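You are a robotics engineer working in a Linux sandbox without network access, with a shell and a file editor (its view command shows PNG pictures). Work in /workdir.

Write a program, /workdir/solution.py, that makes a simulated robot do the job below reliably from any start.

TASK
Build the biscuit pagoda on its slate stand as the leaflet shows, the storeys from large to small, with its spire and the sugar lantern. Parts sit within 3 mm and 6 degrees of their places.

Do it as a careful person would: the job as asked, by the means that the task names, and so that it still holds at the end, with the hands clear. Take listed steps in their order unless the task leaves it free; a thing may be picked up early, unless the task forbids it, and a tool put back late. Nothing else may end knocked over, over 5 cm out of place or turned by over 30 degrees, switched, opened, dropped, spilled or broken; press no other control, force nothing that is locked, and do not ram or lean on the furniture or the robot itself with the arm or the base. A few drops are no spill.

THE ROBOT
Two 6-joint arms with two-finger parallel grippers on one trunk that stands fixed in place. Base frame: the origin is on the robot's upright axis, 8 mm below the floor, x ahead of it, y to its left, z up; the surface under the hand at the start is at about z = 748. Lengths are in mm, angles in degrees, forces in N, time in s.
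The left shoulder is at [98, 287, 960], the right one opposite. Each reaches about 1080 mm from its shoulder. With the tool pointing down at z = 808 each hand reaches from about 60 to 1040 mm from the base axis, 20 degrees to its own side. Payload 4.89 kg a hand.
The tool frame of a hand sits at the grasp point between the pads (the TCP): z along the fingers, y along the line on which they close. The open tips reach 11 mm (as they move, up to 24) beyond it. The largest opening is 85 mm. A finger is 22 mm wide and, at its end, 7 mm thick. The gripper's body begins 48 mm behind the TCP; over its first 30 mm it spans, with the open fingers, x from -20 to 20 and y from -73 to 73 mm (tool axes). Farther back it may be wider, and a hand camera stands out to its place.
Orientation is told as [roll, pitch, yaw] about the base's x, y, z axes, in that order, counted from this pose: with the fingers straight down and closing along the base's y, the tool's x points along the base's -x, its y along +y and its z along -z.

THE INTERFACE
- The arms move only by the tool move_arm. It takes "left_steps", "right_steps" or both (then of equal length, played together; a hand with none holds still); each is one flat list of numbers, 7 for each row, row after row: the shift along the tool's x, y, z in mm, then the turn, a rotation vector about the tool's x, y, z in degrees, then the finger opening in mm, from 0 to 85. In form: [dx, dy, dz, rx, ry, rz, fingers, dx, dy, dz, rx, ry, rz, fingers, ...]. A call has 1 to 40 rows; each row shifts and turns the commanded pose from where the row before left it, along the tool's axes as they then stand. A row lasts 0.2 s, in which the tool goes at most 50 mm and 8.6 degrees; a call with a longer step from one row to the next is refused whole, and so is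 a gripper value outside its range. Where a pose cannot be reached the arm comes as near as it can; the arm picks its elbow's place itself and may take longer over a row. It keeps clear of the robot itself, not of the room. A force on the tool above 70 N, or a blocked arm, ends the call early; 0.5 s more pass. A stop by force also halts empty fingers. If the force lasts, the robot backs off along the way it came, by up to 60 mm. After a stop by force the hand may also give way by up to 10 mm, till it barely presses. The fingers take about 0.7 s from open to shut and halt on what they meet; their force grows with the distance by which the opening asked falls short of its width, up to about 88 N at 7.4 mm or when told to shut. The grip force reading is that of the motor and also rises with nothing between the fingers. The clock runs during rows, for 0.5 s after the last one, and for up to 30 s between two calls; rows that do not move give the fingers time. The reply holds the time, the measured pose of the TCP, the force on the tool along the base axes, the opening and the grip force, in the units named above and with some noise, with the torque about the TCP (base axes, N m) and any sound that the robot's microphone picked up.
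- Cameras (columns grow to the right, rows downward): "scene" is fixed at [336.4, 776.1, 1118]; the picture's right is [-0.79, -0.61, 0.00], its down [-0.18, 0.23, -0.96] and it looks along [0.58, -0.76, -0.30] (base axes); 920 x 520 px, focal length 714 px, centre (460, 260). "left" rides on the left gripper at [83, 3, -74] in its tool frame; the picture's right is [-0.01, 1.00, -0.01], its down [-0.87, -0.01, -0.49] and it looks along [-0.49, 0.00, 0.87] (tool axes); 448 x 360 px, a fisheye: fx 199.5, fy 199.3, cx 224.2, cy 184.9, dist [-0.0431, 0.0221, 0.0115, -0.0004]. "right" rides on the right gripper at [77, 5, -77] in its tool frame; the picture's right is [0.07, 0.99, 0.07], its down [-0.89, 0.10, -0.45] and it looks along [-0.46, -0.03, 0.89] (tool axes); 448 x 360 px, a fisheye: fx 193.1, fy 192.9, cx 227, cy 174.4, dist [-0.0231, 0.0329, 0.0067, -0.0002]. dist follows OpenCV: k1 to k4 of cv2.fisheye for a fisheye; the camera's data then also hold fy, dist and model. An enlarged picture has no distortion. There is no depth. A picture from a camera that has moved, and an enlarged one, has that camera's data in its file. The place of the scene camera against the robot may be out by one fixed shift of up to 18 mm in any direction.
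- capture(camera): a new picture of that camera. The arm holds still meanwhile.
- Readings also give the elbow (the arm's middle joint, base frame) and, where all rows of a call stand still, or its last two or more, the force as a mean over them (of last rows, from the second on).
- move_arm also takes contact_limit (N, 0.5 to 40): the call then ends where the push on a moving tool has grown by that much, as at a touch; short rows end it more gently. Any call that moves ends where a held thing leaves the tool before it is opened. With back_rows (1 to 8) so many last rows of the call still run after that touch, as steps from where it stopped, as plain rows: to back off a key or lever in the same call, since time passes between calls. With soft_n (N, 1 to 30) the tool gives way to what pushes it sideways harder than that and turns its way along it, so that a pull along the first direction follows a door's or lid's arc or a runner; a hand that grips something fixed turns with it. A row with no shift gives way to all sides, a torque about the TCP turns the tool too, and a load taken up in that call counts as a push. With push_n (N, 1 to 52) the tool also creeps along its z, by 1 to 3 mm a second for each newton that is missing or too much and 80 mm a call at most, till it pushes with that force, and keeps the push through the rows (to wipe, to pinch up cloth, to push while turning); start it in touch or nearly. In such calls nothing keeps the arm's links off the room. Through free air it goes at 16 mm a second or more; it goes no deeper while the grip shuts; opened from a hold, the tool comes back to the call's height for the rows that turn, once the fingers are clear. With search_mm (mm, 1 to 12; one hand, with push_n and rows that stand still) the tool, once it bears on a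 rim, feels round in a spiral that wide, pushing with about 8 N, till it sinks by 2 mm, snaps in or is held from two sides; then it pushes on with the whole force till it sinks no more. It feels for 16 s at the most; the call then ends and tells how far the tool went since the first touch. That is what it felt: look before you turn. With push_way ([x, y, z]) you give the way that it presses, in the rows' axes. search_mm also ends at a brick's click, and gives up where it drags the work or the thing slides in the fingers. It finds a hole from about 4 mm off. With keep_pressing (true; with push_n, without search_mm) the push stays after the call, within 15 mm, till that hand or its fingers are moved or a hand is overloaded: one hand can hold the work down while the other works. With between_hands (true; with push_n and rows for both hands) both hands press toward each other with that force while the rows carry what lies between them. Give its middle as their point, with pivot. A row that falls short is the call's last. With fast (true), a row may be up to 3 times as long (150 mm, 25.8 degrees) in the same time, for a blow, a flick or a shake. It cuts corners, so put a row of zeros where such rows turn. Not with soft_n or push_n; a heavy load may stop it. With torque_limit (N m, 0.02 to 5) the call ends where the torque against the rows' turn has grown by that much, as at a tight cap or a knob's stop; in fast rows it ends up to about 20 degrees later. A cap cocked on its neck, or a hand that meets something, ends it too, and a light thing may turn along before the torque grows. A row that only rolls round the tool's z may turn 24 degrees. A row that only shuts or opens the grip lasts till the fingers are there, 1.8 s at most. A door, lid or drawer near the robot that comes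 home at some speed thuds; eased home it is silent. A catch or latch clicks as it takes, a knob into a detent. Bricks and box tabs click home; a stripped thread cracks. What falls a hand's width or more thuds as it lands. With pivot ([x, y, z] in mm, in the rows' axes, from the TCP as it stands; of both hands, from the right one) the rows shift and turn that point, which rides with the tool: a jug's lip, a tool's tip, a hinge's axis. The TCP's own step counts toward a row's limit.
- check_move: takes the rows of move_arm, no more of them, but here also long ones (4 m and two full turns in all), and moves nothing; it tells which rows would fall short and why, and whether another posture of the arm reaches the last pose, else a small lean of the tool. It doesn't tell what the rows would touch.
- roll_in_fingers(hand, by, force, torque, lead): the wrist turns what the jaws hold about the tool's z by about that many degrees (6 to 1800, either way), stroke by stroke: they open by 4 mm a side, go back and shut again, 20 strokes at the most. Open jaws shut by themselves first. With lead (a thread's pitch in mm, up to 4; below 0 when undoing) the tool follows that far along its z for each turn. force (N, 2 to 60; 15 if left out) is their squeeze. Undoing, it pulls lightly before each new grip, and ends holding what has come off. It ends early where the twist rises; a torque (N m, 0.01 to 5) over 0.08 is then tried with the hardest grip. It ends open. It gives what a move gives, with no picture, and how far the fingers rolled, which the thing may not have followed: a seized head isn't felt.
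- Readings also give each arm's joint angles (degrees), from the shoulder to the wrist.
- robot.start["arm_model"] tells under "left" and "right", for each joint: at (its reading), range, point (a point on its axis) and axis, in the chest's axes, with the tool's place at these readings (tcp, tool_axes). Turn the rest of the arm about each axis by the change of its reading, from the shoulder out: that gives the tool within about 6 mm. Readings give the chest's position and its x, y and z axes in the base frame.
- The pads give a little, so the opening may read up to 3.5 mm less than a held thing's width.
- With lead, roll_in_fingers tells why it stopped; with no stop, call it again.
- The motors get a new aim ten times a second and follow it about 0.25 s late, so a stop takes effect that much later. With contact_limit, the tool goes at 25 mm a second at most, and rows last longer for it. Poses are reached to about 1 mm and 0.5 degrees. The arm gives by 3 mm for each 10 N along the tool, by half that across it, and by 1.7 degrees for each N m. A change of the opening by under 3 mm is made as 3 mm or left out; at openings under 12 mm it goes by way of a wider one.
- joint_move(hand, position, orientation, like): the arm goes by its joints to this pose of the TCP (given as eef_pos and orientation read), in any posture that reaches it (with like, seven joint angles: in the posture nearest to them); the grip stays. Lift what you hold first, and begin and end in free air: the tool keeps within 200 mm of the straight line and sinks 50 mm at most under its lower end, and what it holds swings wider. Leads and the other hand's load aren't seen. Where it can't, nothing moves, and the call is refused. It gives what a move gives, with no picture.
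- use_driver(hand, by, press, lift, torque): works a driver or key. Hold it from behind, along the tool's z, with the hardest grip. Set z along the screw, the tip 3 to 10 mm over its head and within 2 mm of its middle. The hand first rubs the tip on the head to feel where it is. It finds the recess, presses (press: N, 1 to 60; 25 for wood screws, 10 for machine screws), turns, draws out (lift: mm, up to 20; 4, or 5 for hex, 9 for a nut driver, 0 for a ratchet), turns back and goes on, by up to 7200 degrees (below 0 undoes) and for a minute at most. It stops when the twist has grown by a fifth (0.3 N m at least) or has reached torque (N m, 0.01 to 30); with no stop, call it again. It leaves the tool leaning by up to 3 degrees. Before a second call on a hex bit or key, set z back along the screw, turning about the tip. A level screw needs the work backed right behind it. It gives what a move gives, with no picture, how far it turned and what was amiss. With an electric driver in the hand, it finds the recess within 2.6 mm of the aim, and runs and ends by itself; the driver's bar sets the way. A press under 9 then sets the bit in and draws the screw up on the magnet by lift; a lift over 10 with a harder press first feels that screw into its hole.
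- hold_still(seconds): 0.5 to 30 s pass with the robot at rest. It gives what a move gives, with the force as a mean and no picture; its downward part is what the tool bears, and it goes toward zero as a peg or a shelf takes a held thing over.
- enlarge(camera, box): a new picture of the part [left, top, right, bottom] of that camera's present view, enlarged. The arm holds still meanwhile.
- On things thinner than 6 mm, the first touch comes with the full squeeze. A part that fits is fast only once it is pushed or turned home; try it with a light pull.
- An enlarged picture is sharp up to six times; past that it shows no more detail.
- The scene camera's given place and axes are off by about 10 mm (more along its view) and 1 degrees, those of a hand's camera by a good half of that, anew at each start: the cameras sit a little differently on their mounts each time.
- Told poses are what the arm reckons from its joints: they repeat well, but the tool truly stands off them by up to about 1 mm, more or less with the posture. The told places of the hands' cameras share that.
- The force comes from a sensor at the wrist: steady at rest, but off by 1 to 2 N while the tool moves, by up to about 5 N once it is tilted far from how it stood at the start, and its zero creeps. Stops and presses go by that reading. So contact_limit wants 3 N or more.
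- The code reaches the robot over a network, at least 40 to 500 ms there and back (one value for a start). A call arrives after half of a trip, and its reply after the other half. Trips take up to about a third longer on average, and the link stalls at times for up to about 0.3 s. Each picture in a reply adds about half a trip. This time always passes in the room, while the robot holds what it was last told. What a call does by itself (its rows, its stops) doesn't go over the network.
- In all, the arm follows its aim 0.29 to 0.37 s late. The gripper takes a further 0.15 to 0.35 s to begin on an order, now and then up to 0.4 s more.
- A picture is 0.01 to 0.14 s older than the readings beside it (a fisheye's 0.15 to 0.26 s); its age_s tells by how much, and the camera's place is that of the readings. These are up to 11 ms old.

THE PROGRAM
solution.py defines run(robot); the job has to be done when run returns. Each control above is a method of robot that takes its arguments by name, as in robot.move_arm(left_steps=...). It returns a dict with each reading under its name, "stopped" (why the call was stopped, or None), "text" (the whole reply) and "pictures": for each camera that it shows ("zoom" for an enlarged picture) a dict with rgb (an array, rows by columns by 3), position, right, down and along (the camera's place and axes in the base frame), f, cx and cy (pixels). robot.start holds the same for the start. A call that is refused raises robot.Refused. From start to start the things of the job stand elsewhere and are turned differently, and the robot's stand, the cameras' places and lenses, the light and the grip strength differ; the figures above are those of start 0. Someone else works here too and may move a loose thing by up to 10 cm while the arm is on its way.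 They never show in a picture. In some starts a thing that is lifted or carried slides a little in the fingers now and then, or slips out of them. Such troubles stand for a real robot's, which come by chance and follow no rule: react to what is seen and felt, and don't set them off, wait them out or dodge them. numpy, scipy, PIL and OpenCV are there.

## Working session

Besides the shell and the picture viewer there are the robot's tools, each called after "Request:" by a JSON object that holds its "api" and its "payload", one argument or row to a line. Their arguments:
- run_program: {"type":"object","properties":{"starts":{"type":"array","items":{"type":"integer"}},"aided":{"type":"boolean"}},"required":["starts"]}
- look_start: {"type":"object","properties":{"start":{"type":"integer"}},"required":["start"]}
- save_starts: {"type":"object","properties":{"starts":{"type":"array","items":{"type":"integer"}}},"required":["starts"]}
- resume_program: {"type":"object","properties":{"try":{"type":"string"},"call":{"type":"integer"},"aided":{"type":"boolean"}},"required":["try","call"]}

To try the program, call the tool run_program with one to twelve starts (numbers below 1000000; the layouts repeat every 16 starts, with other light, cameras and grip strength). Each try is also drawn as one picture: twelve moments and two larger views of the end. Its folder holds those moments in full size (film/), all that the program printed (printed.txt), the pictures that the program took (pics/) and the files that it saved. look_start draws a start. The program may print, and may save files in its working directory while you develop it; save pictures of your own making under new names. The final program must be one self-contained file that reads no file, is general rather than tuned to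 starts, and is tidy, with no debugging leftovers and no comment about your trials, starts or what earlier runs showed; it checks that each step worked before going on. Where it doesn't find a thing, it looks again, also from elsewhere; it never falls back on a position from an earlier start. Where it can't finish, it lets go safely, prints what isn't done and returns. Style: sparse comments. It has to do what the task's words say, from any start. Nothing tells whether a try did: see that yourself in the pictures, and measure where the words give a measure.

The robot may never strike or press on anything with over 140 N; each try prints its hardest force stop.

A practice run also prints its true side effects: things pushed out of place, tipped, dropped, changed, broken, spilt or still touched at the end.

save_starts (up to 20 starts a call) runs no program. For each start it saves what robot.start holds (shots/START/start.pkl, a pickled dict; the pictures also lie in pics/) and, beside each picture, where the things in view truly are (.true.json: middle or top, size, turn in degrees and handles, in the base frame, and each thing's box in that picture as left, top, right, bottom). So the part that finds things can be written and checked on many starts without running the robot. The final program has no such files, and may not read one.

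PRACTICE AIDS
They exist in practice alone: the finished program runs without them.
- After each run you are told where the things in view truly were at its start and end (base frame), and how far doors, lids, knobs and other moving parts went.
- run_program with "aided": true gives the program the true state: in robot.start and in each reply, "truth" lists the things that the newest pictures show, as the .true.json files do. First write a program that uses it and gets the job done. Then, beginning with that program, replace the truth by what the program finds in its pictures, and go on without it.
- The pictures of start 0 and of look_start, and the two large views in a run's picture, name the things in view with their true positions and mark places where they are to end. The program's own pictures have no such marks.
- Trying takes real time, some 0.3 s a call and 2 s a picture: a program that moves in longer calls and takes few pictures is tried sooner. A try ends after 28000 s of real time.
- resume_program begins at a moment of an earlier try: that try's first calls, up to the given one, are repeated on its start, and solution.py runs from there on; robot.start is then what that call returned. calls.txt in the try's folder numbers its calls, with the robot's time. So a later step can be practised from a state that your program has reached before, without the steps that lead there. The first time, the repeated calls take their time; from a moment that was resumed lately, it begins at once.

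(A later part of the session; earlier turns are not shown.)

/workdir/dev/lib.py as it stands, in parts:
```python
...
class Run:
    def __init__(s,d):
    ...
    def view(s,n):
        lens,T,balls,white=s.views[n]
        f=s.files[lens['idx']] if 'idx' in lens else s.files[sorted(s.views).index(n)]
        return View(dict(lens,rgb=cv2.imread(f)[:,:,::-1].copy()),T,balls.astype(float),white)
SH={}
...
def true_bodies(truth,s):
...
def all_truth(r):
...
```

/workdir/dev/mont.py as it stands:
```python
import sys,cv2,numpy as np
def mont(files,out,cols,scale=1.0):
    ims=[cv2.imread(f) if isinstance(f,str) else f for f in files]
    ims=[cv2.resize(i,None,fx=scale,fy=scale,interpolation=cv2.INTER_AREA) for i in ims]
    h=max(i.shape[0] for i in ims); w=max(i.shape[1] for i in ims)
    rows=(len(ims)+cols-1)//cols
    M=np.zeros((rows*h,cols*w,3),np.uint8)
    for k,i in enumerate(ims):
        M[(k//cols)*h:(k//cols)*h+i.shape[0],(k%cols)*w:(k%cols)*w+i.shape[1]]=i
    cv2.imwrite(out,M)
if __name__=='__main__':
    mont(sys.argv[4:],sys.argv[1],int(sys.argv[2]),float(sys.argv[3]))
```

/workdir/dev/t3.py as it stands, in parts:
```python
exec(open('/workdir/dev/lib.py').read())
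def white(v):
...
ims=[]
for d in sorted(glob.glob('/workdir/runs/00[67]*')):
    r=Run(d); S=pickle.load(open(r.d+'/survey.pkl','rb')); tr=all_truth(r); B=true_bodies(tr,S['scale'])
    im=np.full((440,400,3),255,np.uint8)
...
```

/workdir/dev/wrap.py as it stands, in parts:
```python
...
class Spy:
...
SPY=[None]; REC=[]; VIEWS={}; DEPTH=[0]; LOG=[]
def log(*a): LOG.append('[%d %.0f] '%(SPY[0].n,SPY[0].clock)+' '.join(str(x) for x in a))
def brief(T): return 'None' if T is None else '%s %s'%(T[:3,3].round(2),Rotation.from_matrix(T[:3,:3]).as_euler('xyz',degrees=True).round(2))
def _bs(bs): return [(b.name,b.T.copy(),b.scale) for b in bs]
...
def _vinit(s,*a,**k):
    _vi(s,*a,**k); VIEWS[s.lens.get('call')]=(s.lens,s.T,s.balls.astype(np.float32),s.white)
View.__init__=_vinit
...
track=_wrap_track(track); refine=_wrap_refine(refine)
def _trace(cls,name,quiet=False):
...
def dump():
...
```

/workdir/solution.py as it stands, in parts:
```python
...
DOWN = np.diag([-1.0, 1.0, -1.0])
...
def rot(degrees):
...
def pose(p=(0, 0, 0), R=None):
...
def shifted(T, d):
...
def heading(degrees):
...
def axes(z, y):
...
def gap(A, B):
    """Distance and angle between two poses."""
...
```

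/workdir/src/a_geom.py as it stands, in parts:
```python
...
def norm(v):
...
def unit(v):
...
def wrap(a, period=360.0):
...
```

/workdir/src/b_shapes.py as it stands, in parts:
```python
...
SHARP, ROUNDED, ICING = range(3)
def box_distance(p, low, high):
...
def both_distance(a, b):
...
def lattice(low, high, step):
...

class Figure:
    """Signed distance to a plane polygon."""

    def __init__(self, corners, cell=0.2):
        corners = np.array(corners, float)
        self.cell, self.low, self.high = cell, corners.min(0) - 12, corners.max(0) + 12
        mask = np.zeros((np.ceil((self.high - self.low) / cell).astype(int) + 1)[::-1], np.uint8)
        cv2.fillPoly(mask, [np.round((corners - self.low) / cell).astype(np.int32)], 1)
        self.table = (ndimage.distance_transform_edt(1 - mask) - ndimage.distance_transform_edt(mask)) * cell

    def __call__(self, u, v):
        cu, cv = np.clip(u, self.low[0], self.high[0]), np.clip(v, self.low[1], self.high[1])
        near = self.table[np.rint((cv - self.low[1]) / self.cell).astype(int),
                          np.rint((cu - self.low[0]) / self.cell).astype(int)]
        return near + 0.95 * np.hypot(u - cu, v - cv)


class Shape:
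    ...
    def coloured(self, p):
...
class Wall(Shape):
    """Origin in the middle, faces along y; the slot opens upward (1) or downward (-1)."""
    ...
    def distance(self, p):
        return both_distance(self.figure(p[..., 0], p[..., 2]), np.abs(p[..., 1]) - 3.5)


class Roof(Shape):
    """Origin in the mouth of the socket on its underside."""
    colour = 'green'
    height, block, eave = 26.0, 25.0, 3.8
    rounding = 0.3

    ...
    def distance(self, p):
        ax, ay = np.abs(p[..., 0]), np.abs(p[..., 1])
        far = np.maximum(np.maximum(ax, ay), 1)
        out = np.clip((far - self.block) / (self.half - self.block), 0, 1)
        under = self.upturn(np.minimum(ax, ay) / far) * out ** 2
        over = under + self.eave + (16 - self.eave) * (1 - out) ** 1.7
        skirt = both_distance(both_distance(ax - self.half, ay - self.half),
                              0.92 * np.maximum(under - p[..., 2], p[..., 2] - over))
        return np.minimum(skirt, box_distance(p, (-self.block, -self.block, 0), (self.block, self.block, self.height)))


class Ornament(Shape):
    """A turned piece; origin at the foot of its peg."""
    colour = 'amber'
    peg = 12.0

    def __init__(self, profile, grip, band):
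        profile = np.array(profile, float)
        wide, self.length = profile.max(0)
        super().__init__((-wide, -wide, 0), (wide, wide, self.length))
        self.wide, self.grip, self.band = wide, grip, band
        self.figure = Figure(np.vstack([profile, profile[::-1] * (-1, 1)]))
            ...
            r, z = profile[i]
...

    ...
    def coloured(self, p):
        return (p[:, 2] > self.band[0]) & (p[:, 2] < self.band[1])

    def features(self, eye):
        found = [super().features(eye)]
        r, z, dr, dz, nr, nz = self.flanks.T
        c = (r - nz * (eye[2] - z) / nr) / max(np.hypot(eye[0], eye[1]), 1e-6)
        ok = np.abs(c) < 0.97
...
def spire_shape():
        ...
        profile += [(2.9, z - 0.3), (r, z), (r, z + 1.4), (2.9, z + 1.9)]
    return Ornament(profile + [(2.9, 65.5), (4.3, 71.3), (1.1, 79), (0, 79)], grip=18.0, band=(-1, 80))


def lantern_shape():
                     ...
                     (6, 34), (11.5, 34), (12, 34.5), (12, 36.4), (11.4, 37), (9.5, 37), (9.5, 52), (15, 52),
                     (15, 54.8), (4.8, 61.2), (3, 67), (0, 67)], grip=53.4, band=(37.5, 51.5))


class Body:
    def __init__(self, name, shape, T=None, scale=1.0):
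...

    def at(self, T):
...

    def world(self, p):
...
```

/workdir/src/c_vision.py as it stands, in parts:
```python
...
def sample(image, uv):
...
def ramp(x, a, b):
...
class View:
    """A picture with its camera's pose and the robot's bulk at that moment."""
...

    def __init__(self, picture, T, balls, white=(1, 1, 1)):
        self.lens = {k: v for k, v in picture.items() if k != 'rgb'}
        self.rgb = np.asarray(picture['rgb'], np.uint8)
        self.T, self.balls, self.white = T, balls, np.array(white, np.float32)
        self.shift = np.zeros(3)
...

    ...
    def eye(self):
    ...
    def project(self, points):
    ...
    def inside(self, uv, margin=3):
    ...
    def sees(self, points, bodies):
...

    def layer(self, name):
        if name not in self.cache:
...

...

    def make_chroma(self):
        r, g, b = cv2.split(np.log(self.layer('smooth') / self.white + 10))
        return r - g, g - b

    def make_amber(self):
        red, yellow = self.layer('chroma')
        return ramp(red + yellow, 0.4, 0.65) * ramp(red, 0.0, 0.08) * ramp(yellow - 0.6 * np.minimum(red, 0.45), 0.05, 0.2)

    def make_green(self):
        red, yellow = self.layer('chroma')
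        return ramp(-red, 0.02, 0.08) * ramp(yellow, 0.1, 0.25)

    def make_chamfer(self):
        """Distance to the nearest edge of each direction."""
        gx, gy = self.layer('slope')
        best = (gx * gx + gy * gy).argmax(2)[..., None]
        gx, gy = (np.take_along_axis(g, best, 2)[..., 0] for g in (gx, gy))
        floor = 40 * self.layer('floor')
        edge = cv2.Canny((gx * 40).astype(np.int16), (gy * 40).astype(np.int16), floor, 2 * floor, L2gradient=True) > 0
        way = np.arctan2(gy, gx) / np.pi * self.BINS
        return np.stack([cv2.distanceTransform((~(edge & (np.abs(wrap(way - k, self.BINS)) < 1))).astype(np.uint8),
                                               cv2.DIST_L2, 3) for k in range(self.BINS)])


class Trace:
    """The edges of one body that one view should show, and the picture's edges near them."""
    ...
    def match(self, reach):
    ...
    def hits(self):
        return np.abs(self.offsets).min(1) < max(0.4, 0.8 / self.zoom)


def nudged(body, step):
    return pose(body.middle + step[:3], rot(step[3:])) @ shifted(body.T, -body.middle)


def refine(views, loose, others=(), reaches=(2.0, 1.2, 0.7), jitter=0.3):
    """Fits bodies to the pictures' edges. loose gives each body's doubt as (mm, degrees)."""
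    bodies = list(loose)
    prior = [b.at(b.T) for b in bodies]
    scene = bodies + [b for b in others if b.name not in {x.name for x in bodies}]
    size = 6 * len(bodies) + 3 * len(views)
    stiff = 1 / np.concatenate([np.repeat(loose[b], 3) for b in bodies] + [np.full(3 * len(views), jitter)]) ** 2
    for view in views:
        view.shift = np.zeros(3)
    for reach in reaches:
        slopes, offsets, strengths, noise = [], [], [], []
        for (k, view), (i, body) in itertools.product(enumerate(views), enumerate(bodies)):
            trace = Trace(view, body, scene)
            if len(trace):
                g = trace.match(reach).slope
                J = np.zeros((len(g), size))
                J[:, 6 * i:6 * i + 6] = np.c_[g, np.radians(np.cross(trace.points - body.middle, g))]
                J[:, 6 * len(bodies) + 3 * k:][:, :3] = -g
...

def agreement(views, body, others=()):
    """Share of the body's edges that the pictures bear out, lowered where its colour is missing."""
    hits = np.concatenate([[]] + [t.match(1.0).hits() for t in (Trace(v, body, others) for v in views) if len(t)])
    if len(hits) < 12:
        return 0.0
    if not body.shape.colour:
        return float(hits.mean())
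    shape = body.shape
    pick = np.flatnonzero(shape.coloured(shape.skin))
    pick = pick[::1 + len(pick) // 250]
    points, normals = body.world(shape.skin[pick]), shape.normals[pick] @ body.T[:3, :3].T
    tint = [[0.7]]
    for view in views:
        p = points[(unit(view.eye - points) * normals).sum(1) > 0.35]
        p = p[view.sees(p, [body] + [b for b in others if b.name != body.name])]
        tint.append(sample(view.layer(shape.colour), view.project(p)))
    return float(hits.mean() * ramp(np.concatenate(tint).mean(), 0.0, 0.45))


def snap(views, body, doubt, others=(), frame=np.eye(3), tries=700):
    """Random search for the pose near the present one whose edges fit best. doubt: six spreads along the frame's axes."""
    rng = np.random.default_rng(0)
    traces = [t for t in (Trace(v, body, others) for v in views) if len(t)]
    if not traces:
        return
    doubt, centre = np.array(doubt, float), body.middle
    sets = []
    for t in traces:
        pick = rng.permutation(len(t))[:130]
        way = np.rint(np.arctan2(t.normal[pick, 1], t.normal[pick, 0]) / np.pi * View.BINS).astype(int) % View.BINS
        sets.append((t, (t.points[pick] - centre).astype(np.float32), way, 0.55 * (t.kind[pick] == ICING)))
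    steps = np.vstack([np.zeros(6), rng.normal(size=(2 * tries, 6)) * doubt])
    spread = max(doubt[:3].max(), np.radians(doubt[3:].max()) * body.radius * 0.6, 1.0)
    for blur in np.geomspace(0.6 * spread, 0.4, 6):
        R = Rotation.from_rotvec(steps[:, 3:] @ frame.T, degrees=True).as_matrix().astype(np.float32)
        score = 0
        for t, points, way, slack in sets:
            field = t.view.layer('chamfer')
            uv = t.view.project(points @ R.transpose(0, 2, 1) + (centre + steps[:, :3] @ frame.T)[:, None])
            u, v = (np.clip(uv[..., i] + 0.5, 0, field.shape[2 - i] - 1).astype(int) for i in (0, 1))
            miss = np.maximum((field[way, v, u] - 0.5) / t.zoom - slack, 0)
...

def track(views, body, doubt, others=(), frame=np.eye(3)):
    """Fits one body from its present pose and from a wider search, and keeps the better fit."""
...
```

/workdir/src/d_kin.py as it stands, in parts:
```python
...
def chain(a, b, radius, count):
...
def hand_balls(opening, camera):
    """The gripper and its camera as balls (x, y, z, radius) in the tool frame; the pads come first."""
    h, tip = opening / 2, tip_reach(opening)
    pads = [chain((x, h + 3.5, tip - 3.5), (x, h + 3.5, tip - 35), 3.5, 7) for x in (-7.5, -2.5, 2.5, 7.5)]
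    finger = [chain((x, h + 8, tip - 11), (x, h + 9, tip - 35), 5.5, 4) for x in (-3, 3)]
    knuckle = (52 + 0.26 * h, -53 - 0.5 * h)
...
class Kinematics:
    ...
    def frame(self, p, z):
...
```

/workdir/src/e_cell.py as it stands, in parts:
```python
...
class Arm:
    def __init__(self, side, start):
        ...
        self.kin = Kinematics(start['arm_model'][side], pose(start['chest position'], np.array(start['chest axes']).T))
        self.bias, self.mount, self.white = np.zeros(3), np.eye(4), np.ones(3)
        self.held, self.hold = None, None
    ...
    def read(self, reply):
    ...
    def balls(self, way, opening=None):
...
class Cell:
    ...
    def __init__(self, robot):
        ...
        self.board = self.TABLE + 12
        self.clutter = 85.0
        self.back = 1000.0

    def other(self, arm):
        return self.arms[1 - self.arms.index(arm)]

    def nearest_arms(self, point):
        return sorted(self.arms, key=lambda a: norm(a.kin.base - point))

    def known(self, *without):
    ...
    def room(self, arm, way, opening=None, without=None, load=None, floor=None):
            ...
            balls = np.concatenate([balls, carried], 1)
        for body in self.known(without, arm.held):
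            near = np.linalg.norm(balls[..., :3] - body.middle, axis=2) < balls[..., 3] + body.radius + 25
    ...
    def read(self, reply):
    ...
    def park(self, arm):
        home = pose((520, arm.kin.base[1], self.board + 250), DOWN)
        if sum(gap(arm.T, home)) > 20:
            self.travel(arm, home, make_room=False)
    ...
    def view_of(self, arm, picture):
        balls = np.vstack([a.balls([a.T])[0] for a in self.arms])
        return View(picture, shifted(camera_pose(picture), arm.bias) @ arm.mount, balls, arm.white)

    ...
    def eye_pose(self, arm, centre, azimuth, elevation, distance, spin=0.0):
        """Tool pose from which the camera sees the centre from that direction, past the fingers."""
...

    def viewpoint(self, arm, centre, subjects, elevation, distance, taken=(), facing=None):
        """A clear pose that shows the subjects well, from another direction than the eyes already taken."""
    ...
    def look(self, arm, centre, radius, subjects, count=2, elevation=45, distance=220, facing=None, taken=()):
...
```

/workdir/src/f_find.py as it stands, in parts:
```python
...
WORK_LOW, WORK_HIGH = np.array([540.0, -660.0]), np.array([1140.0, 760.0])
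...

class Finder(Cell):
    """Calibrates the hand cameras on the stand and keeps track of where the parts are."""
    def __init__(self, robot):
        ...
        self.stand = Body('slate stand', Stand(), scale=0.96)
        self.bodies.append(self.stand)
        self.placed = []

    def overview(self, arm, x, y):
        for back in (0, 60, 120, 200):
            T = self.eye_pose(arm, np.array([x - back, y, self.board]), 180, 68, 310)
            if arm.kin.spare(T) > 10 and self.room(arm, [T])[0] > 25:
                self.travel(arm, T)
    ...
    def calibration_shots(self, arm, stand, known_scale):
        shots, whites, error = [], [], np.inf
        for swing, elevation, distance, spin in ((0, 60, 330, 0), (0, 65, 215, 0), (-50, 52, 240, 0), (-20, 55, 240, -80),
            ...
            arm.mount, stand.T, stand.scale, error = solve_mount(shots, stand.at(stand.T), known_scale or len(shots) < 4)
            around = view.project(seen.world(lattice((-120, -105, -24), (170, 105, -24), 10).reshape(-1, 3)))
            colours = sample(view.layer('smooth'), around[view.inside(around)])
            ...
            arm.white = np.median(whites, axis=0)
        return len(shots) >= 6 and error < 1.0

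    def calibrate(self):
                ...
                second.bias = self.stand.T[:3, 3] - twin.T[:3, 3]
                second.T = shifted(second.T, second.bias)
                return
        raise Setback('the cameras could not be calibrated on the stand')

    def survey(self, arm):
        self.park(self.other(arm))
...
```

View /workdir/pics/m1.png

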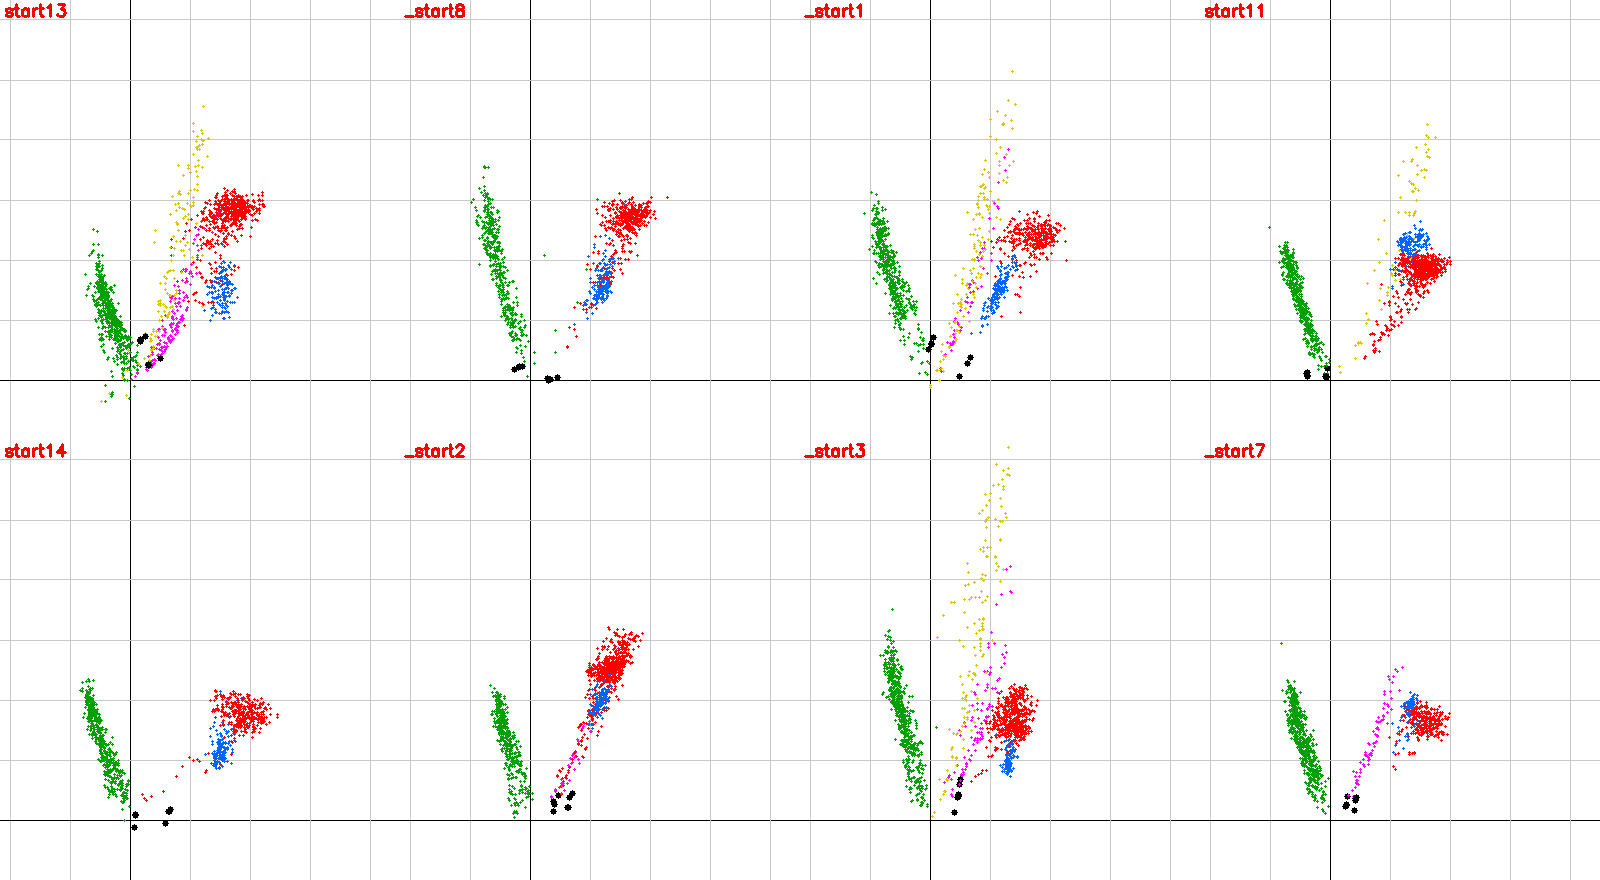

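```bash
cd /workdir && python - <<'E'
s=open('src/c_vision.py').read()
s=s.replace("def __init__(self, picture, T, balls, white=(1, 1, 1)):","def __init__(self, picture, T, balls):")
s=s.replace("self.T, self.balls, self.white = T, balls, np.array(white, np.float32)","self.T, self.balls = T, balls")
a=s.index("    def make_chroma(self):"); b=s.index("    def make_chamfer(self):")
s=s[:a]+'''    def make_chroma(self):
        """Redness, yellowness and brightness, each relative to the picture's pale surfaces."""
        r, g, b = cv2.split(np.log(self.layer('smooth') + 10))
        layers = r - g, g - b, r
        pale = (np.abs(r - b) < 0.33) & (np.abs(r - g) < 0.2) & (np.abs(g - b) < 0.22) & (self.rgb.max(2) < 253)
        if pale.mean() < 0.02:
            return r - g, g - b, r - 5
        pale &= g >= np.percentile(g[pale], 60)
        return [x - np.median(x[pale]) for x in layers]

    def make_amber(self):
        red, yellow, bright = self.layer('chroma')
        return ramp(red, 0.02, 0.08) * ramp(yellow, 0.08, 0.2) * ramp(bright, -1.0, -0.7)

    def make_gold(self):
        red, yellow, _ = self.layer('chroma')
        return self.layer('amber') * ramp(yellow - 1.6 * red, -0.02, 0.12)

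    def make_green(self):
        red, yellow, _ = self.layer('chroma')
        return ramp(-red, -0.015, 0.03) * ramp(yellow - red, 0.08, 0.2)

'''+s[b:]
s=s.replace('''    def layer(self, name):''','''    def uncovered(self, bodies):
        """Mask of the pixels that show neither the robot nor one of these bodies."""
        mask = np.ones(self.rgb.shape[:2], np.float32)
        star = unit(lattice((-1, -1, -1), (1, 1, 1), 1).reshape(-1, 3))
        for points in [b[:3] + b[3] * star for b in self.balls] + [b.world(b.shape.skin + 3 * b.shape.normals) for b in bodies]:
            if ((points - self.eye) @ self.T[:3, 2]).min() > 10:
                outline = cv2.convexHull(np.clip(self.project(points), -9999, 9999).astype(np.float32))
                cv2.fillConvexPoly(mask, np.rint(outline).astype(np.int32), 0.0)
        return mask

    def layer(self, name):''')
open('src/c_vision.py','w').write(s)
s=open('src/e_cell.py').read()
s=s.replace("self.bias, self.mount, self.white = np.zeros(3), np.eye(4), np.ones(3)","self.bias, self.mount = np.zeros(3), np.eye(4)").replace(", balls, arm.white)",", balls)")
open('src/e_cell.py','w').write(s)
s=open('src/f_find.py').read()
a=s.index("            around = view.project(seen"); b=s.index("        return len(shots) >= 6")
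s=s[:a]+s[b:]
s=s.replace("shots, whites, error = [], [], np.inf","shots, error = [], np.inf")
open('src/f_find.py','w').write(s)
s=open('dev/wrap.py').read()
s=s.replace("s.balls.astype(np.float32),s.white)","s.balls.astype(np.float32),None)")
open('dev/wrap.py','w').write(s)
s=open('dev/lib.py').read()
s=s.replace("balls.astype(float),white)","balls.astype(float))")
open('dev/lib.py','w').write(s)
E
cat > dev/t4.py <<'E'
exec(open('/workdir/dev/lib.py').read())
def votes(views, colour, grid, bodies):
    total = weight = 0
    for view in views:
        uv = view.project(grid)
        w = view.inside(uv) * sample(view.uncovered(bodies), uv) * ramp(np.linalg.norm(grid - view.eye, axis=-1), 750, 400)
        total, weight = total + w * sample(view.layer(colour), uv), weight + w
    return total / (weight + 0.7)
ims=[]
for d in sorted(glob.glob('/workdir/runs/00[67]*')):
    r=Run(d); S=pickle.load(open(r.d+'/survey.pkl','rb')); tr=all_truth(r); B=true_bodies(tr,S['scale'])
    views=[r.view(n) for n in S['views']]
    grid=lattice((*WORK_LOW,S['board']-10),(*WORK_HIGH,S['board']+58),4)
    t=time.time()
    for col,known,sig in (('green',B[:0],(5,5,1)),('amber',[b for b in B if 'roof' in b.name],(1.5,1.5,3)),('gold',[b for b in B if 'wall' in b.name],(1,1,1))):
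        V=ndimage.gaussian_filter(votes(views,col,grid,known),sig,mode='constant')
        im=cv2.cvtColor((np.clip(V.max(2)*(1.5 if col!='green' else 1),0,1)*255).astype(np.uint8),cv2.COLOR_GRAY2BGR)
        out=[]
        for k in range({'green':4,'amber':8,'gold':4}[col]):
            i=np.unravel_index(V.argmax(),V.shape); p=grid[i]
            b=min(B,key=lambda b:norm(b.middle-p))
            out.append('%.2f %s %d'%(V[i],b.name.replace('chocolate ','').replace(' biscuit','').replace(' dn','').split()[-1] if norm(b.middle-p)<35 else p.astype(int),norm(b.middle-p)))
            V[np.linalg.norm(grid[...,:2]-p[:2],axis=-1)<{'green':80,'amber':55,'gold':30}[col]]=0
        print(d[-7:],col,'; '.join(out))
        ims.append(im)
    print(time.time()-t)
mont(ims,'/workdir/pics/m1.png',3)
E
python dev/t4.py
```

```text
start13 green 0.86 roof 12; 0.84 roof 11; 0.83 roof 11; 0.64 [ 916 -180  803] 89
start13 amber 0.85 wall 12; 0.84 wall 10; 0.84 wall 7; 0.84 wall 14; 0.81 wall 15; 0.81 wall 14; 0.66 spire 11; 0.59 [ 804 -212  767] 72
start13 gold 0.80 spire 19; 0.26 [ 744 -284  755] 52; 0.23 spire 32; 0.21 lantern 4
2.5160186290740967
_start8 green 0.87 roof 8; 0.85 roof 11; 0.76 roof 19; 0.69 [ 880 -260  803] 87
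_start8 amber 0.86 wall 12; 0.86 wall 11; 0.86 wall 11; 0.85 wall 15; 0.84 wall 15; 0.84 wall 18; 0.77 [ 768 -284  767] 52; 0.74 [ 764 -352  763] 119
_start8 gold 0.71 spire 21; 0.59 spire 12; 0.45 lantern 14; 0.34 [ 628 -316  795] 61
2.5815320014953613
_start1 green 0.87 roof 12; 0.86 roof 11; 0.86 roof 11; 0.75 [ 860 -168  797] 90
_start1 amber 0.86 wall 19; 0.85 wall 14; 0.85 wall 20; 0.84 wall 20; 0.83 wall 15; 0.80 wall 21; 0.76 [ 764 -272  757] 57; 0.76 [ 764 -204  757] 88
_start1 gold 0.81 spire 22; 0.33 [ 764 -272  761] 55; 0.31 spire 32; 0.30 [ 764 -204  765] 87
2.7892699241638184
start11 green 0.87 roof 13; 0.86 roof 13; 0.84 roof 15; 0.66 [ 884 -232  806] 89
start11 amber 0.87 wall 17; 0.87 wall 15; 0.87 wall 14; 0.86 wall 18; 0.85 wall 20; 0.81 wall 22; 0.78 [ 772 -300  770] 103; 0.77 [ 768 -368  770] 41
start11 gold 0.79 [ 776 -296  770] 107; 0.76 [ 768 -364  770] 44; 0.73 spire 22; 0.47 lantern 14
2.7637135982513428
start14 green 0.87 roof 7; 0.85 roof 9; 0.85 roof 10; 0.72 [ 888 -224  807] 89
start14 amber 0.84 wall 13; 0.83 wall 14; 0.82 wall 18; 0.81 wall 11; 0.80 wall 15; 0.80 wall 16; 0.73 [ 776 -268  771] 115; 0.71 [ 780 -332  767] 159
start14 gold 0.68 spire 21; 0.66 lantern 10; 0.49 spire 11; 0.33 [ 648 -248  787] 49
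2.4997098445892334
_start2 green 0.86 roof 10; 0.84 roof 11; 0.81 roof 12; 0.68 [ 880 -244  796] 89
_start2 amber 0.87 wall 8; 0.87 wall 14; 0.86 wall 16; 0.85 wall 11; 0.84 wall 18; 0.81 wall 16; 0.75 [ 780 -268  756] 88; 0.73 [ 772 -336  756] 135
_start2 gold 0.70 spire 17; 0.65 [ 780 -268  756] 88; 0.65 [ 776 -332  760] 139; 0.53 spire 20
2.5889651775360107
_start3 green 0.87 roof 12; 0.87 roof 11; 0.86 roof 11; 0.71 [880 -72 797] 90
_start3 amber 0.83 wall 11; 0.82 wall 14; 0.79 wall 19; 0.79 wall 12; 0.77 wall 9; 0.76 wall 12; 0.74 [ 872 -524  777] 326; 0.73 [ 568 -416  769] 283
_start3 gold 0.84 spire 20; 0.33 [ 832 -232  745] 51; 0.26 lantern 2; 0.23 [ 836 -172  745] 51
2.6126697063446045
_start7 green 0.87 roof 16; 0.86 roof 11; 0.85 roof 11; 0.67 [ 892 -132  810] 88
_start7 amber 0.84 wall 14; 0.84 wall 13; 0.83 wall 13; 0.83 wall 17; 0.82 wall 17; 0.79 wall 16; 0.75 [ 792 -172  774] 97; 0.75 [ 800 -240  770] 92
_start7 gold 0.81 spire 17; 0.64 spire 17; 0.26 [ 800 -236  770] 93; 0.24 [ 764 -328  806] 63
2.6971676349639893
```

View /workdir/pics/m1.png

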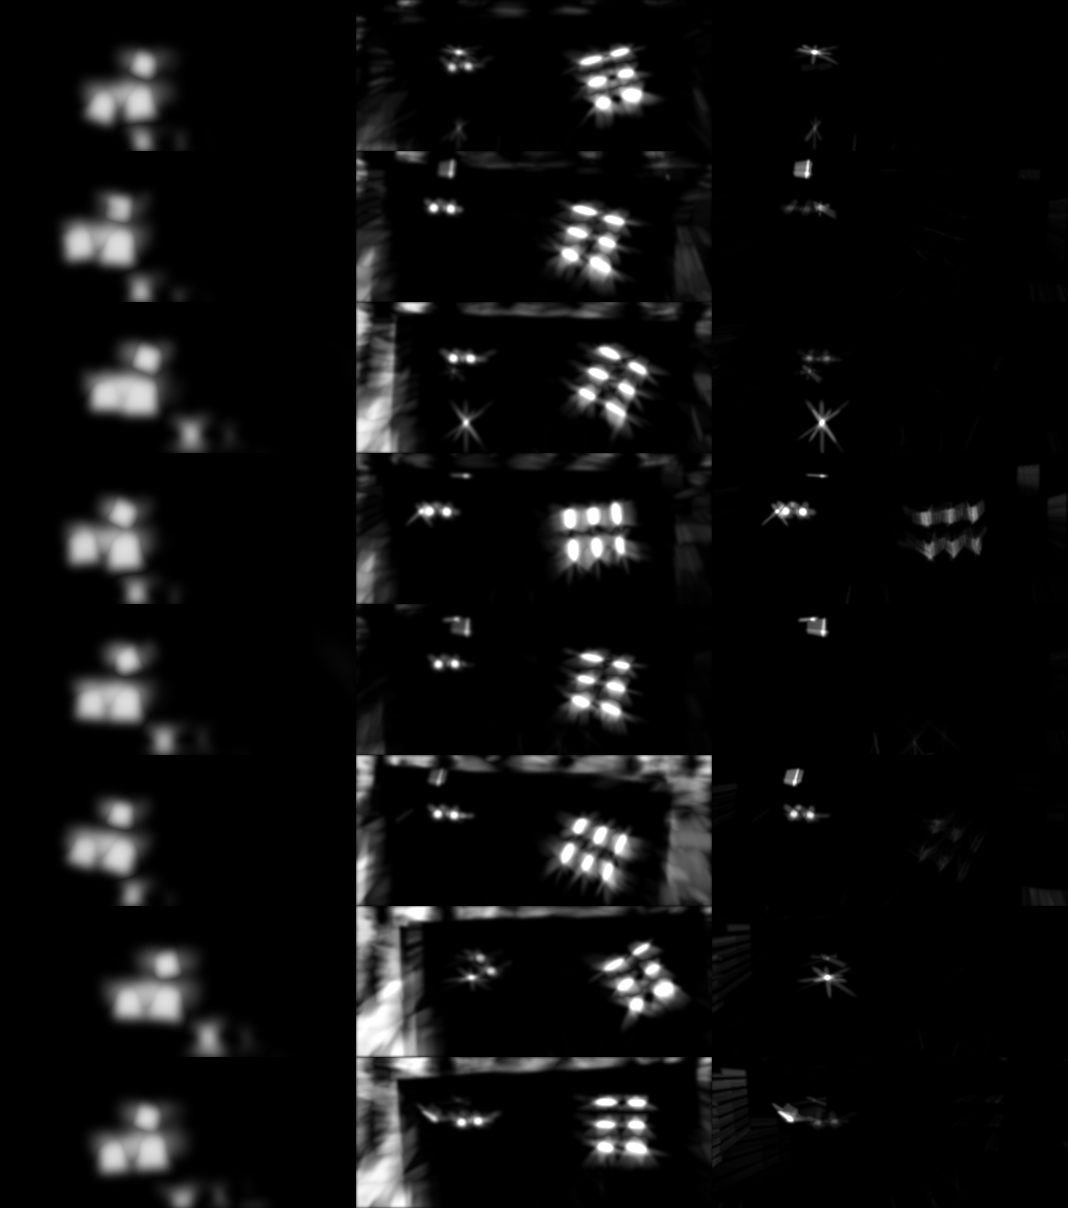

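```bash
cd /workdir && cat > dev/t5.py <<'E'
exec(open('/workdir/dev/lib.py').read())
ims=[]
for d in ['006_start13','007_start1','007_start2','007_start3','007_start7']:
    r=Run(d); S=pickle.load(open(r.d+'/survey.pkl','rb')); tr=all_truth(r); B=true_bodies(tr,S['scale'])
    L=[b for b in B if 'lantern' in b.name][0]
    for n in S['views'][:4]:
        v=r.view(n); u=v.project(L.middle)
        red,yel,_=v.layer('chroma')
        for im in (v.rgb[:,:,::-1].copy(), np.dstack([np.clip((yel-0.8*red)*800,0,255)]*3).astype(np.uint8)):
            c=cv2.getRectSubPix(im,(50,50),(float(u[0]),float(u[1]))); ims.append(cv2.resize(c,None,fx=3,fy=3,interpolation=cv2.INTER_CUBIC))
mont(ims,'/workdir/pics/m1.png',8)
E
python dev/t5.py
```

```text
(no output)
```

View /workdir/pics/m1.png

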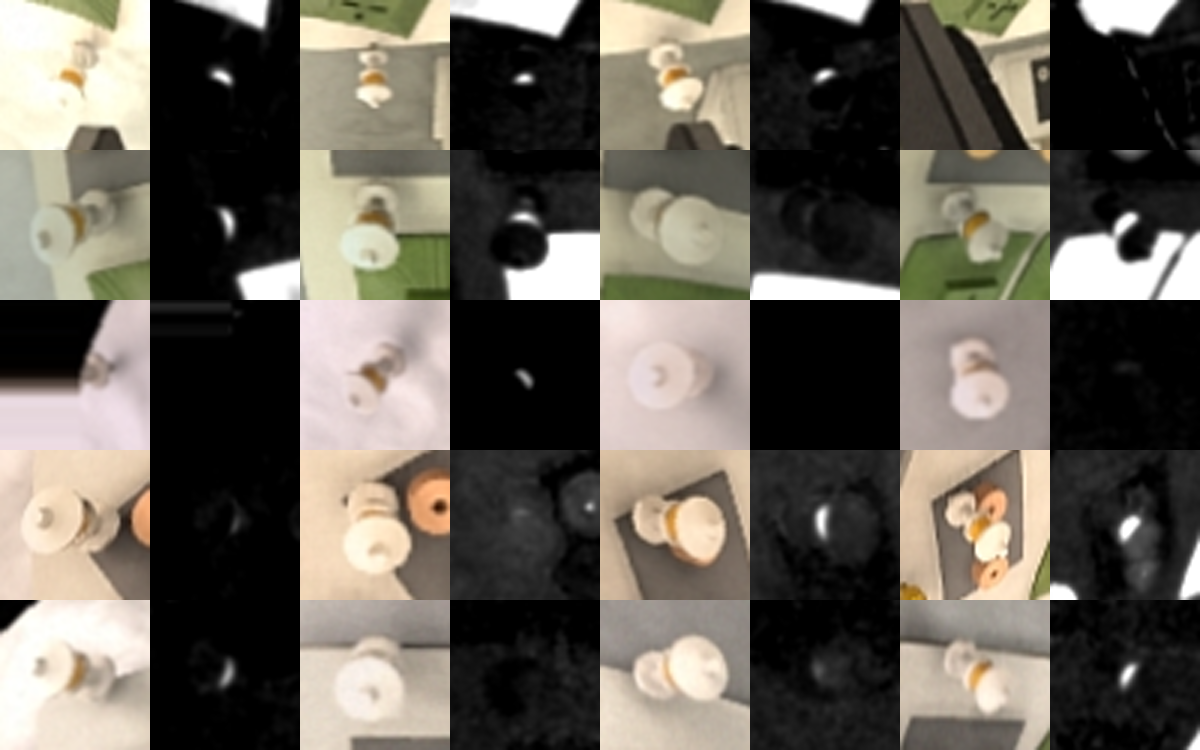

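```bash
cd /workdir && python - <<'E'
s=open('src/c_vision.py').read()
s=s.replace('''        return np.abs(self.offsets).min(1) < max(0.4, 0.8 / self.zoom)
''','''        return np.abs(self.offsets).min(1) < max(0.4, 0.8 / self.zoom)

    def closeness(self, turns, shifts, blur):
        """How near the edges come to the picture's, for many turns about the body's middle and shifts of it."""
        pick = np.random.default_rng(0).permutation(len(self))[:130]
        way = np.rint(np.arctan2(self.normal[pick, 1], self.normal[pick, 0]) / np.pi * View.BINS).astype(int) % View.BINS
        field, middle = self.view.layer('chamfer'), self.body.middle
        uv = self.view.project((self.points[pick] - middle) @ np.swapaxes(turns, -1, -2) + (middle + shifts)[:, None])
        u, v = (np.clip(uv[..., i] + 0.5, 0, field.shape[2 - i] - 1).astype(int) for i in (0, 1))
        miss = np.maximum((field[way, v, u] - 0.5) / self.zoom - 0.55 * (self.kind[pick] == ICING), 0)
        return (1 / (1 + (miss / blur) ** 2)).sum(1) / (len(pick) + 15)


def traces(views, body, others):
    return [t for t in (Trace(view, body, others) for view in views) if len(t)]


def coloured_pixels(view, body, others, count):
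    shape = body.shape
    pick = np.random.default_rng(0).permutation(np.flatnonzero(shape.coloured(shape.skin)))[:count]
    points, normals = body.world(shape.skin[pick]), shape.normals[pick] @ body.T[:3, :3].T
    points = points[(unit(view.eye - points) * normals).sum(1) > 0.35]
    return view.project(points[view.sees(points, [body] + [b for b in others if b.name != body.name])])
''')
a=s.index("def agreement("); b=s.index("def track(")
s=s[:a]+'''def agreement(views, body, others=()):
    """Share of the body's edges that the pictures bear out, lowered where its colour is missing."""
    hits = np.concatenate([[]] + [t.match(1.0).hits() for t in traces(views, body, others)])
    if len(hits) < 12:
        return 0.0
    if not body.shape.colour:
        return float(hits.mean())
    tint = [sample(view.layer(body.shape.colour), coloured_pixels(view, body, others, 250)) for view in views]
    return float(hits.mean() * ramp(np.concatenate([[0.7]] + tint).mean(), 0.05, 0.6))


def snap(views, body, doubt, others=(), frame=np.eye(3), tries=700):
    """Random search for the nearby pose whose edges fit best. doubt: six spreads along and about the frame's axes."""
    rng = np.random.default_rng(0)
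    seen = traces(views, body, others)
    if not seen:
        return
    doubt = np.array(doubt, float)
    steps = np.vstack([np.zeros(6), rng.normal(size=(2 * tries, 6)) * doubt])
    spread = max(doubt[:3].max(), np.radians(doubt[3:].max()) * body.radius * 0.6, 1.0)
    for blur in np.geomspace(0.6 * spread, 0.4, 6):
        turns = Rotation.from_rotvec(steps[:, 3:] @ frame.T, degrees=True).as_matrix()
        best = steps[np.argsort(-sum(t.closeness(turns, steps[:, :3] @ frame.T, blur) for t in seen))[:20]]
        steps = np.vstack([best, best[rng.integers(20, size=tries)] + rng.normal(size=(tries, 6)) * doubt * 0.6 * blur / spread])
    body.T = nudged(body, np.r_[frame @ best[0, :3], frame @ best[0, 3:]])


def sweep(views, body, turns, places, others):
    """The body in each of these orientations at the place that suits it best; the best fit comes first."""
    shape, centre = body.shape, places.mean(0)
    anchor = shape.skin[shape.coloured(shape.skin)].mean(0) if shape.colour else shape.middle
    moves = [view.project(places) - view.project(centre) for view in views]
    found = []
    for R in turns:
        trial = body.at(pose(centre - R @ anchor * body.scale, R))
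        tint, keep = np.ones(len(places)), np.arange(len(places))
        if shape.colour:
            tint = np.hstack([sample(view.layer(shape.colour), coloured_pixels(view, trial, others, 70) + move[:, None])
                              for view, move in zip(views, moves)])
            tint = tint.sum(1) / (tint.shape[1] + 1)
            keep = np.argsort(-tint)[:400]
        score = tint[keep] * sum(t.closeness(np.eye(3), places[keep] - centre, 1.5) for t in traces(views, trial, others))
        found.append((score.max(), body.at(shifted(trial.T, places[keep[score.argmax()]] - centre))))
    return [trial for _, trial in sorted(found, key=lambda f: -f[0])]


'''+s[b:]
open('src/c_vision.py','w').write(s)

s=open('src/b_shapes.py').read()
s=s.replace('''        return both_distance(self.figure(p[..., 0], p[..., 2]), np.abs(p[..., 1]) - 3.5)
''','''        return both_distance(self.figure(p[..., 0], p[..., 2]), np.abs(p[..., 1]) - 3.5)

    def postures(self):
        yield spun([np.eye(3)], 6, 180)
        yield spun([rot(X * 90)], 8)
        yield spun([rot(X * lean) @ rot(Y * edge) for lean in (25, 45, 62, 77) for edge in (0, 90, 180, 270)], 12)
        yield spun([rot(Y * edge) for edge in (-12, 12, 90, 168, 180, 192, 270)], 10, 180)
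''')
s=s.replace('''        return np.minimum(skirt, box_distance(p, (-self.block, -self.block, 0), (self.block, self.block, self.height)))
''','''        return np.minimum(skirt, box_distance(p, (-self.block, -self.block, 0), (self.block, self.block, self.height)))

    def postures(self):
        yield spun([np.eye(3)], 4, 90)
        yield spun([rot(heading(way) * lean) for lean in (8, 16, 26) for way in (0, 30, 60)], 6)
''')
s=s.replace('''        return (p[:, 2] > self.band[0]) & (p[:, 2] < self.band[1])
''','''        return (p[:, 2] > self.band[0]) & (p[:, 2] < self.band[1])

    def postures(self):
        yield [np.eye(3)] + spun([rot(X * self.lying)], 8)
        yield [R for lean in (14, 28, 40, 52, 64, 76, 108) for R in spun([rot(X * lean)], 11 / np.sin(np.radians(lean)))]
''')
s=s.replace("def __init__(self, profile, grip, band):","def __init__(self, profile, grip, band, lying):").replace("self.wide, self.grip, self.band = wide, grip, band","self.wide, self.grip, self.band, self.lying = wide, grip, band, lying")
s=s.replace("grip=18.0, band=(-1, 80))","grip=21.0, band=(-1, 80), lying=96)").replace("grip=53.4, band=(37.5, 51.5))","grip=53.4, band=(37.5, 51.5), lying=87)")
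s=s.replace('''class Figure:''','''def spun(turns, step, period=360):
    return [rot(Z * yaw) @ R for R in turns for yaw in np.arange(0, period, step)]


class Figure:''')
s=s.replace('''class Body:''','''class Bumps(Shape):
    """Low obstacles, given as a mask over a plan that starts at the origin."""

    def __init__(self, mask, cell, height):
        super().__init__((0, 0, -20), (*(np.array(mask.shape) - 1) * cell, height))
        self.cell, self.table = cell, (ndimage.distance_transform_edt(~mask) - ndimage.distance_transform_edt(mask)) * cell

    def distance(self, p):
        i, j = (np.clip(np.rint(p[..., k] / self.cell), 0, self.table.shape[k] - 1).astype(int) for k in (0, 1))
        return both_distance(self.table[i, j], p[..., 2] - self.high[2])


class Body:''')
open('src/b_shapes.py','w').write(s)

s=open('src/d_kin.py').read()
s=s.replace("    finger = [chain((x, h + 8, tip - 11)","    pads += [chain((x, h, tip), (x, h + 7, tip), 0.0, 2) for x in (-11, 11)]\n    finger = [chain((x, h + 8, tip - 11)")
s=s.replace("in the tool frame; the pads come first.","in the tool frame.")
open('src/d_kin.py','w').write(s)

s=open('src/e_cell.py').read()
s=s.replace('''        self.clutter = 85.0
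        self.back = 1000.0
''','''        self.back = 1000.0
        self.bumps = []

    @property
    def clutter(self):
        """Height over the board up to which things of unknown place may reach."""
        return 85.0 if any(b.T is None for b in self.bodies) else 16.0
''')
s=s.replace("for body in self.known(without, arm.held):","for body in self.known(without, arm.held) + self.bumps:")
s=s.replace('''        home = pose((520, arm.kin.base[1], self.board + 250), DOWN)
        if sum(gap(arm.T, home)) > 20:''','''        """Takes the arm to its own side, from where its camera overlooks the middle of the table."""
        home = self.eye_pose(arm, np.array([800, 70, self.board + 60]), 125 * np.sign(arm.kin.base[1]), 27, 560)
        if sum(gap(arm.T, home)) > 30:''')
s=s.replace("def viewpoint(self, arm, centre, subjects, elevation, distance, taken=(), facing=None):","def viewpoint(self, arm, centre, subjects, elevation, distance, taken, facing):")
open('src/e_cell.py','w').write(s)

s=open('src/f_find.py').read()
s=s.replace('''class Finder(Cell):''','''def votes(views, colour, grid, bodies):
    """Share of the views in which each point has the colour, leaving out what known bodies cover."""
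    total = weight = 0
    for view in views:
        uv, ray = view.project(grid), view.eye - grid
        far = np.linalg.norm(ray, axis=-1)
        tint = sample(view.layer(colour), uv)
        w = view.inside(uv) * sample(view.uncovered(bodies), uv) * ramp(far, 800, 400)
        if colour == 'gold':  # from above, the lantern's cap hides its colour
            w *= np.maximum(tint, ramp(ray[..., 2] / far, 0.95, 0.6))
        total, weight = total + w * tint, weight + w
    return total / (weight + 0.7)


def ranked(views, trials, others):
    """Fitted trials with their quality, the one that explains most edges first."""
    fits = [(track(views, trial, (2, 2, 2, 3, 3, 3), others), trial) for trial in trials]
    return sorted(fits, key=lambda f: (0.5 - f[0]) * (1 if isinstance(f[1].shape, Ornament) else f[1].shape.half))


def recognise(views, point, parts, others):
    """Which of these parts the views show near the point: its quality and a fitted copy of it."""
    places = lattice(point - 27, point + 27, 3).reshape(-1, 3)
    best = 0.0, None
    for turns in parts[0].shape.postures():
        trials = [t for part in parts for t in sweep(views, part, turns, places, others)[:max(1, 5 // len(parts))]]
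        first = ranked(views, trials, others)[0][1]
        best = max(best, ranked(views, [part.at(first.T) for part in parts], others)[0], key=lambda f: f[0])
        if best[0] > 0.72 or len(parts) > 3:
            break
    return best


class Finder(Cell):''')
s=s.replace('''        self.bodies.append(self.stand)
        self.placed = []

    def overview(self, arm, x, y):
        for back in (0, 60, 120, 200):
            T = self.eye_pose(arm, np.array([x - back, y, self.board]), 180, 68, 310)
''','''        self.parts = []
        for size, wall, panes, roof in (('large', 44, 5, 66), ('middle', 38, 4, 58), ('small', 32, 3, 50)):
            self.parts += [Body(size + ' wall, slot up', Wall(wall, panes, 1)), Body(size + ' wall, slot down', Wall(wall, panes, -1)),
                           Body(size + ' roof', Roof(roof, size == 'small'))]
        self.parts += [Body('sugar lantern', lantern_shape()), Body('spire', spire_shape())]
        self.bodies = [self.stand] + self.parts
        self.placed = []

    def loose(self):
        return [p for p in self.parts if p not in self.placed and all(p is not arm.held for arm in self.arms)]

    def overview(self, arm, x, y, azimuth=180, elevation=68):
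        for back, more in ((0, 0), (60, 0), (0, 80), (60, 80), (120, 80), (200, 120)):
            T = self.eye_pose(arm, np.array([x - back, y, self.board]), azimuth, elevation, 310 + more)
''')
s=s.replace('''                second.T = shifted(second.T, second.bias)
''','''                second.T = shifted(second.T, second.bias)
                for part in self.parts:
                    part.scale = self.stand.scale
''')
a=s.index("    def survey(self, arm):")
s=s[:a]+'''    def survey(self, arm, attempt):
        self.park(self.other(arm))
        sign = np.sign(arm.kin.base[1])
        dx, dy, swing = ((0, 0, 0), (110, 50, -15), (-70, -50, 15))[attempt]
        stops = [(900, 90, 180, 68), (730, 260, 180, 68), (900, 420, 180, 68), (800, 430, 120, 42),
                 (720, 400, 160, 38), (700, 270, 180, 38), (740, 130, 200, 38)]
        return [self.overview(arm, x + dx, 30 + (y + dy) * sign, (azimuth + swing) * sign, elevation)
                for x, y, azimuth, elevation in stops]

    def examine(self, point, parts):
        """Looks closely at a point and notes which of these parts is there, if any."""
        arm = self.nearest_arms(point)[0]
        radius = 20 + 0.85 * max(part.radius for part in parts)
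        views = self.look(arm, point, radius, [], elevation=42)
        quality, found = recognise(views, point, parts, self.known())
        if quality > 0.45:
            facing = found.T[:3, 1] if isinstance(found.shape, Wall) else None
            views += self.look(arm, found.middle, radius - 10, [found], 1, 38, facing=facing, taken=[v.eye for v in views])
            quality, found = ranked(views, [part.at(found.T) for part in parts], self.known())[0]
            if quality > 0.58:
                next(part for part in parts if part.name == found.name).T = found.T
        return views

    def hunt(self, views, kind, colour, blur, spacing):
        """Examines the likeliest spots until all parts of one kind are found."""
        grid = lattice((*WORK_LOW, self.board - 10), (*WORK_HIGH, self.board + 60), 5)
        fresh = np.ones(grid.shape[:3], bool)
        for _ in range(14):
            missing = [p for p in self.parts if p.T is None and isinstance(p.shape, kind)]
            if not missing:
                return
            share = votes(views, colour, grid, self.known())
            score = ndimage.gaussian_filter(share, np.array(blur) / 5, mode='constant')
            score = fresh * (score - 0.7 * ndimage.gaussian_filter(share, (spacing / 5, spacing / 5, 0)))
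            if score.max() < 0.06:
                return
            point = grid[np.unravel_index(score.argmax(), score.shape)]
            fresh &= np.linalg.norm(grid - point, axis=-1) > spacing
            try:
                self.examine(point, missing)
            except Setback:
                continue

    def search(self, wanted):
        """Surveys the table for all parts that are not where they were last seen."""
        for attempt in range(3):
            views = [view for arm in self.arms[::-1] if not arm.held for view in self.survey(arm, attempt)]
            for part in self.loose():
                if part.T is not None:
                    nearest = sorted(views, key=lambda v: norm(v.eye - part.middle))[:4]
                    if agreement(nearest, part, self.known()) < 0.2:
                        part.T = None
            self.hunt(views, Roof, 'green', (20, 20, 4), 60)
            self.hunt(views, Wall, 'amber', (7, 7, 10), 35)
            self.hunt(views, Ornament, 'gold', (4, 4, 4), 22)
            plan = lattice((*WORK_LOW, self.board + 13), (*WORK_HIGH, self.board + 13), 2)[:, :, 0]
            wood = ndimage.binary_opening(votes(views, 'amber', plan, self.known()) > 0.6, iterations=2)
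            wood &= ndimage.uniform_filter(wood.astype(float), 40) < 0.3
            self.bumps = [Body('holders', Bumps(wood, 2.0, 4.0), pose(plan[0, 0]))] if wood.any() else []
            self.back = max([self.back] + [b.middle[0] + 60 for b in self.known() if not isinstance(b.shape, Ornament)])
            if all(part.T is not None for part in wanted):
                return


'''
open('src/f_find.py','w').write(s)
E
cat > dev/run_survey.py <<'E'
for n in ('find_stand','calibration_shots','survey','examine','hunt'): _trace(Finder,n)
_rk=ranked
def ranked(views,trials,others):
    DEPTH[0]+=1; r=_rk(views,trials,others); DEPTH[0]-=1
    log('  ranked',[v.lens['call'] for v in views],'; '.join('%s %.2f'%(b.name,q) for q,b in r),brief(r[0][1].T)); return r
def run(robot):
    SPY[0]=Spy(robot)
    try:
        f=Finder(SPY[0]); f.calibrate()
        f.search(f.parts)
        _pk.dump(dict(bodies=_bs(f.known()),board=f.board,back=f.back,bumps=[(b.T,b.shape.table<0) for b in f.bumps],mounts=[a.mount for a in f.arms],start=robot.start),open('state.pkl','wb'))
        print('missing',[p.name for p in f.parts if p.T is None],'cpu',_time.process_time())
    finally: dump()
E
cat src/*.py dev/wrap.py dev/run_survey.py > solution.py; python -c "import solution"
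```

```text
(no output)
```

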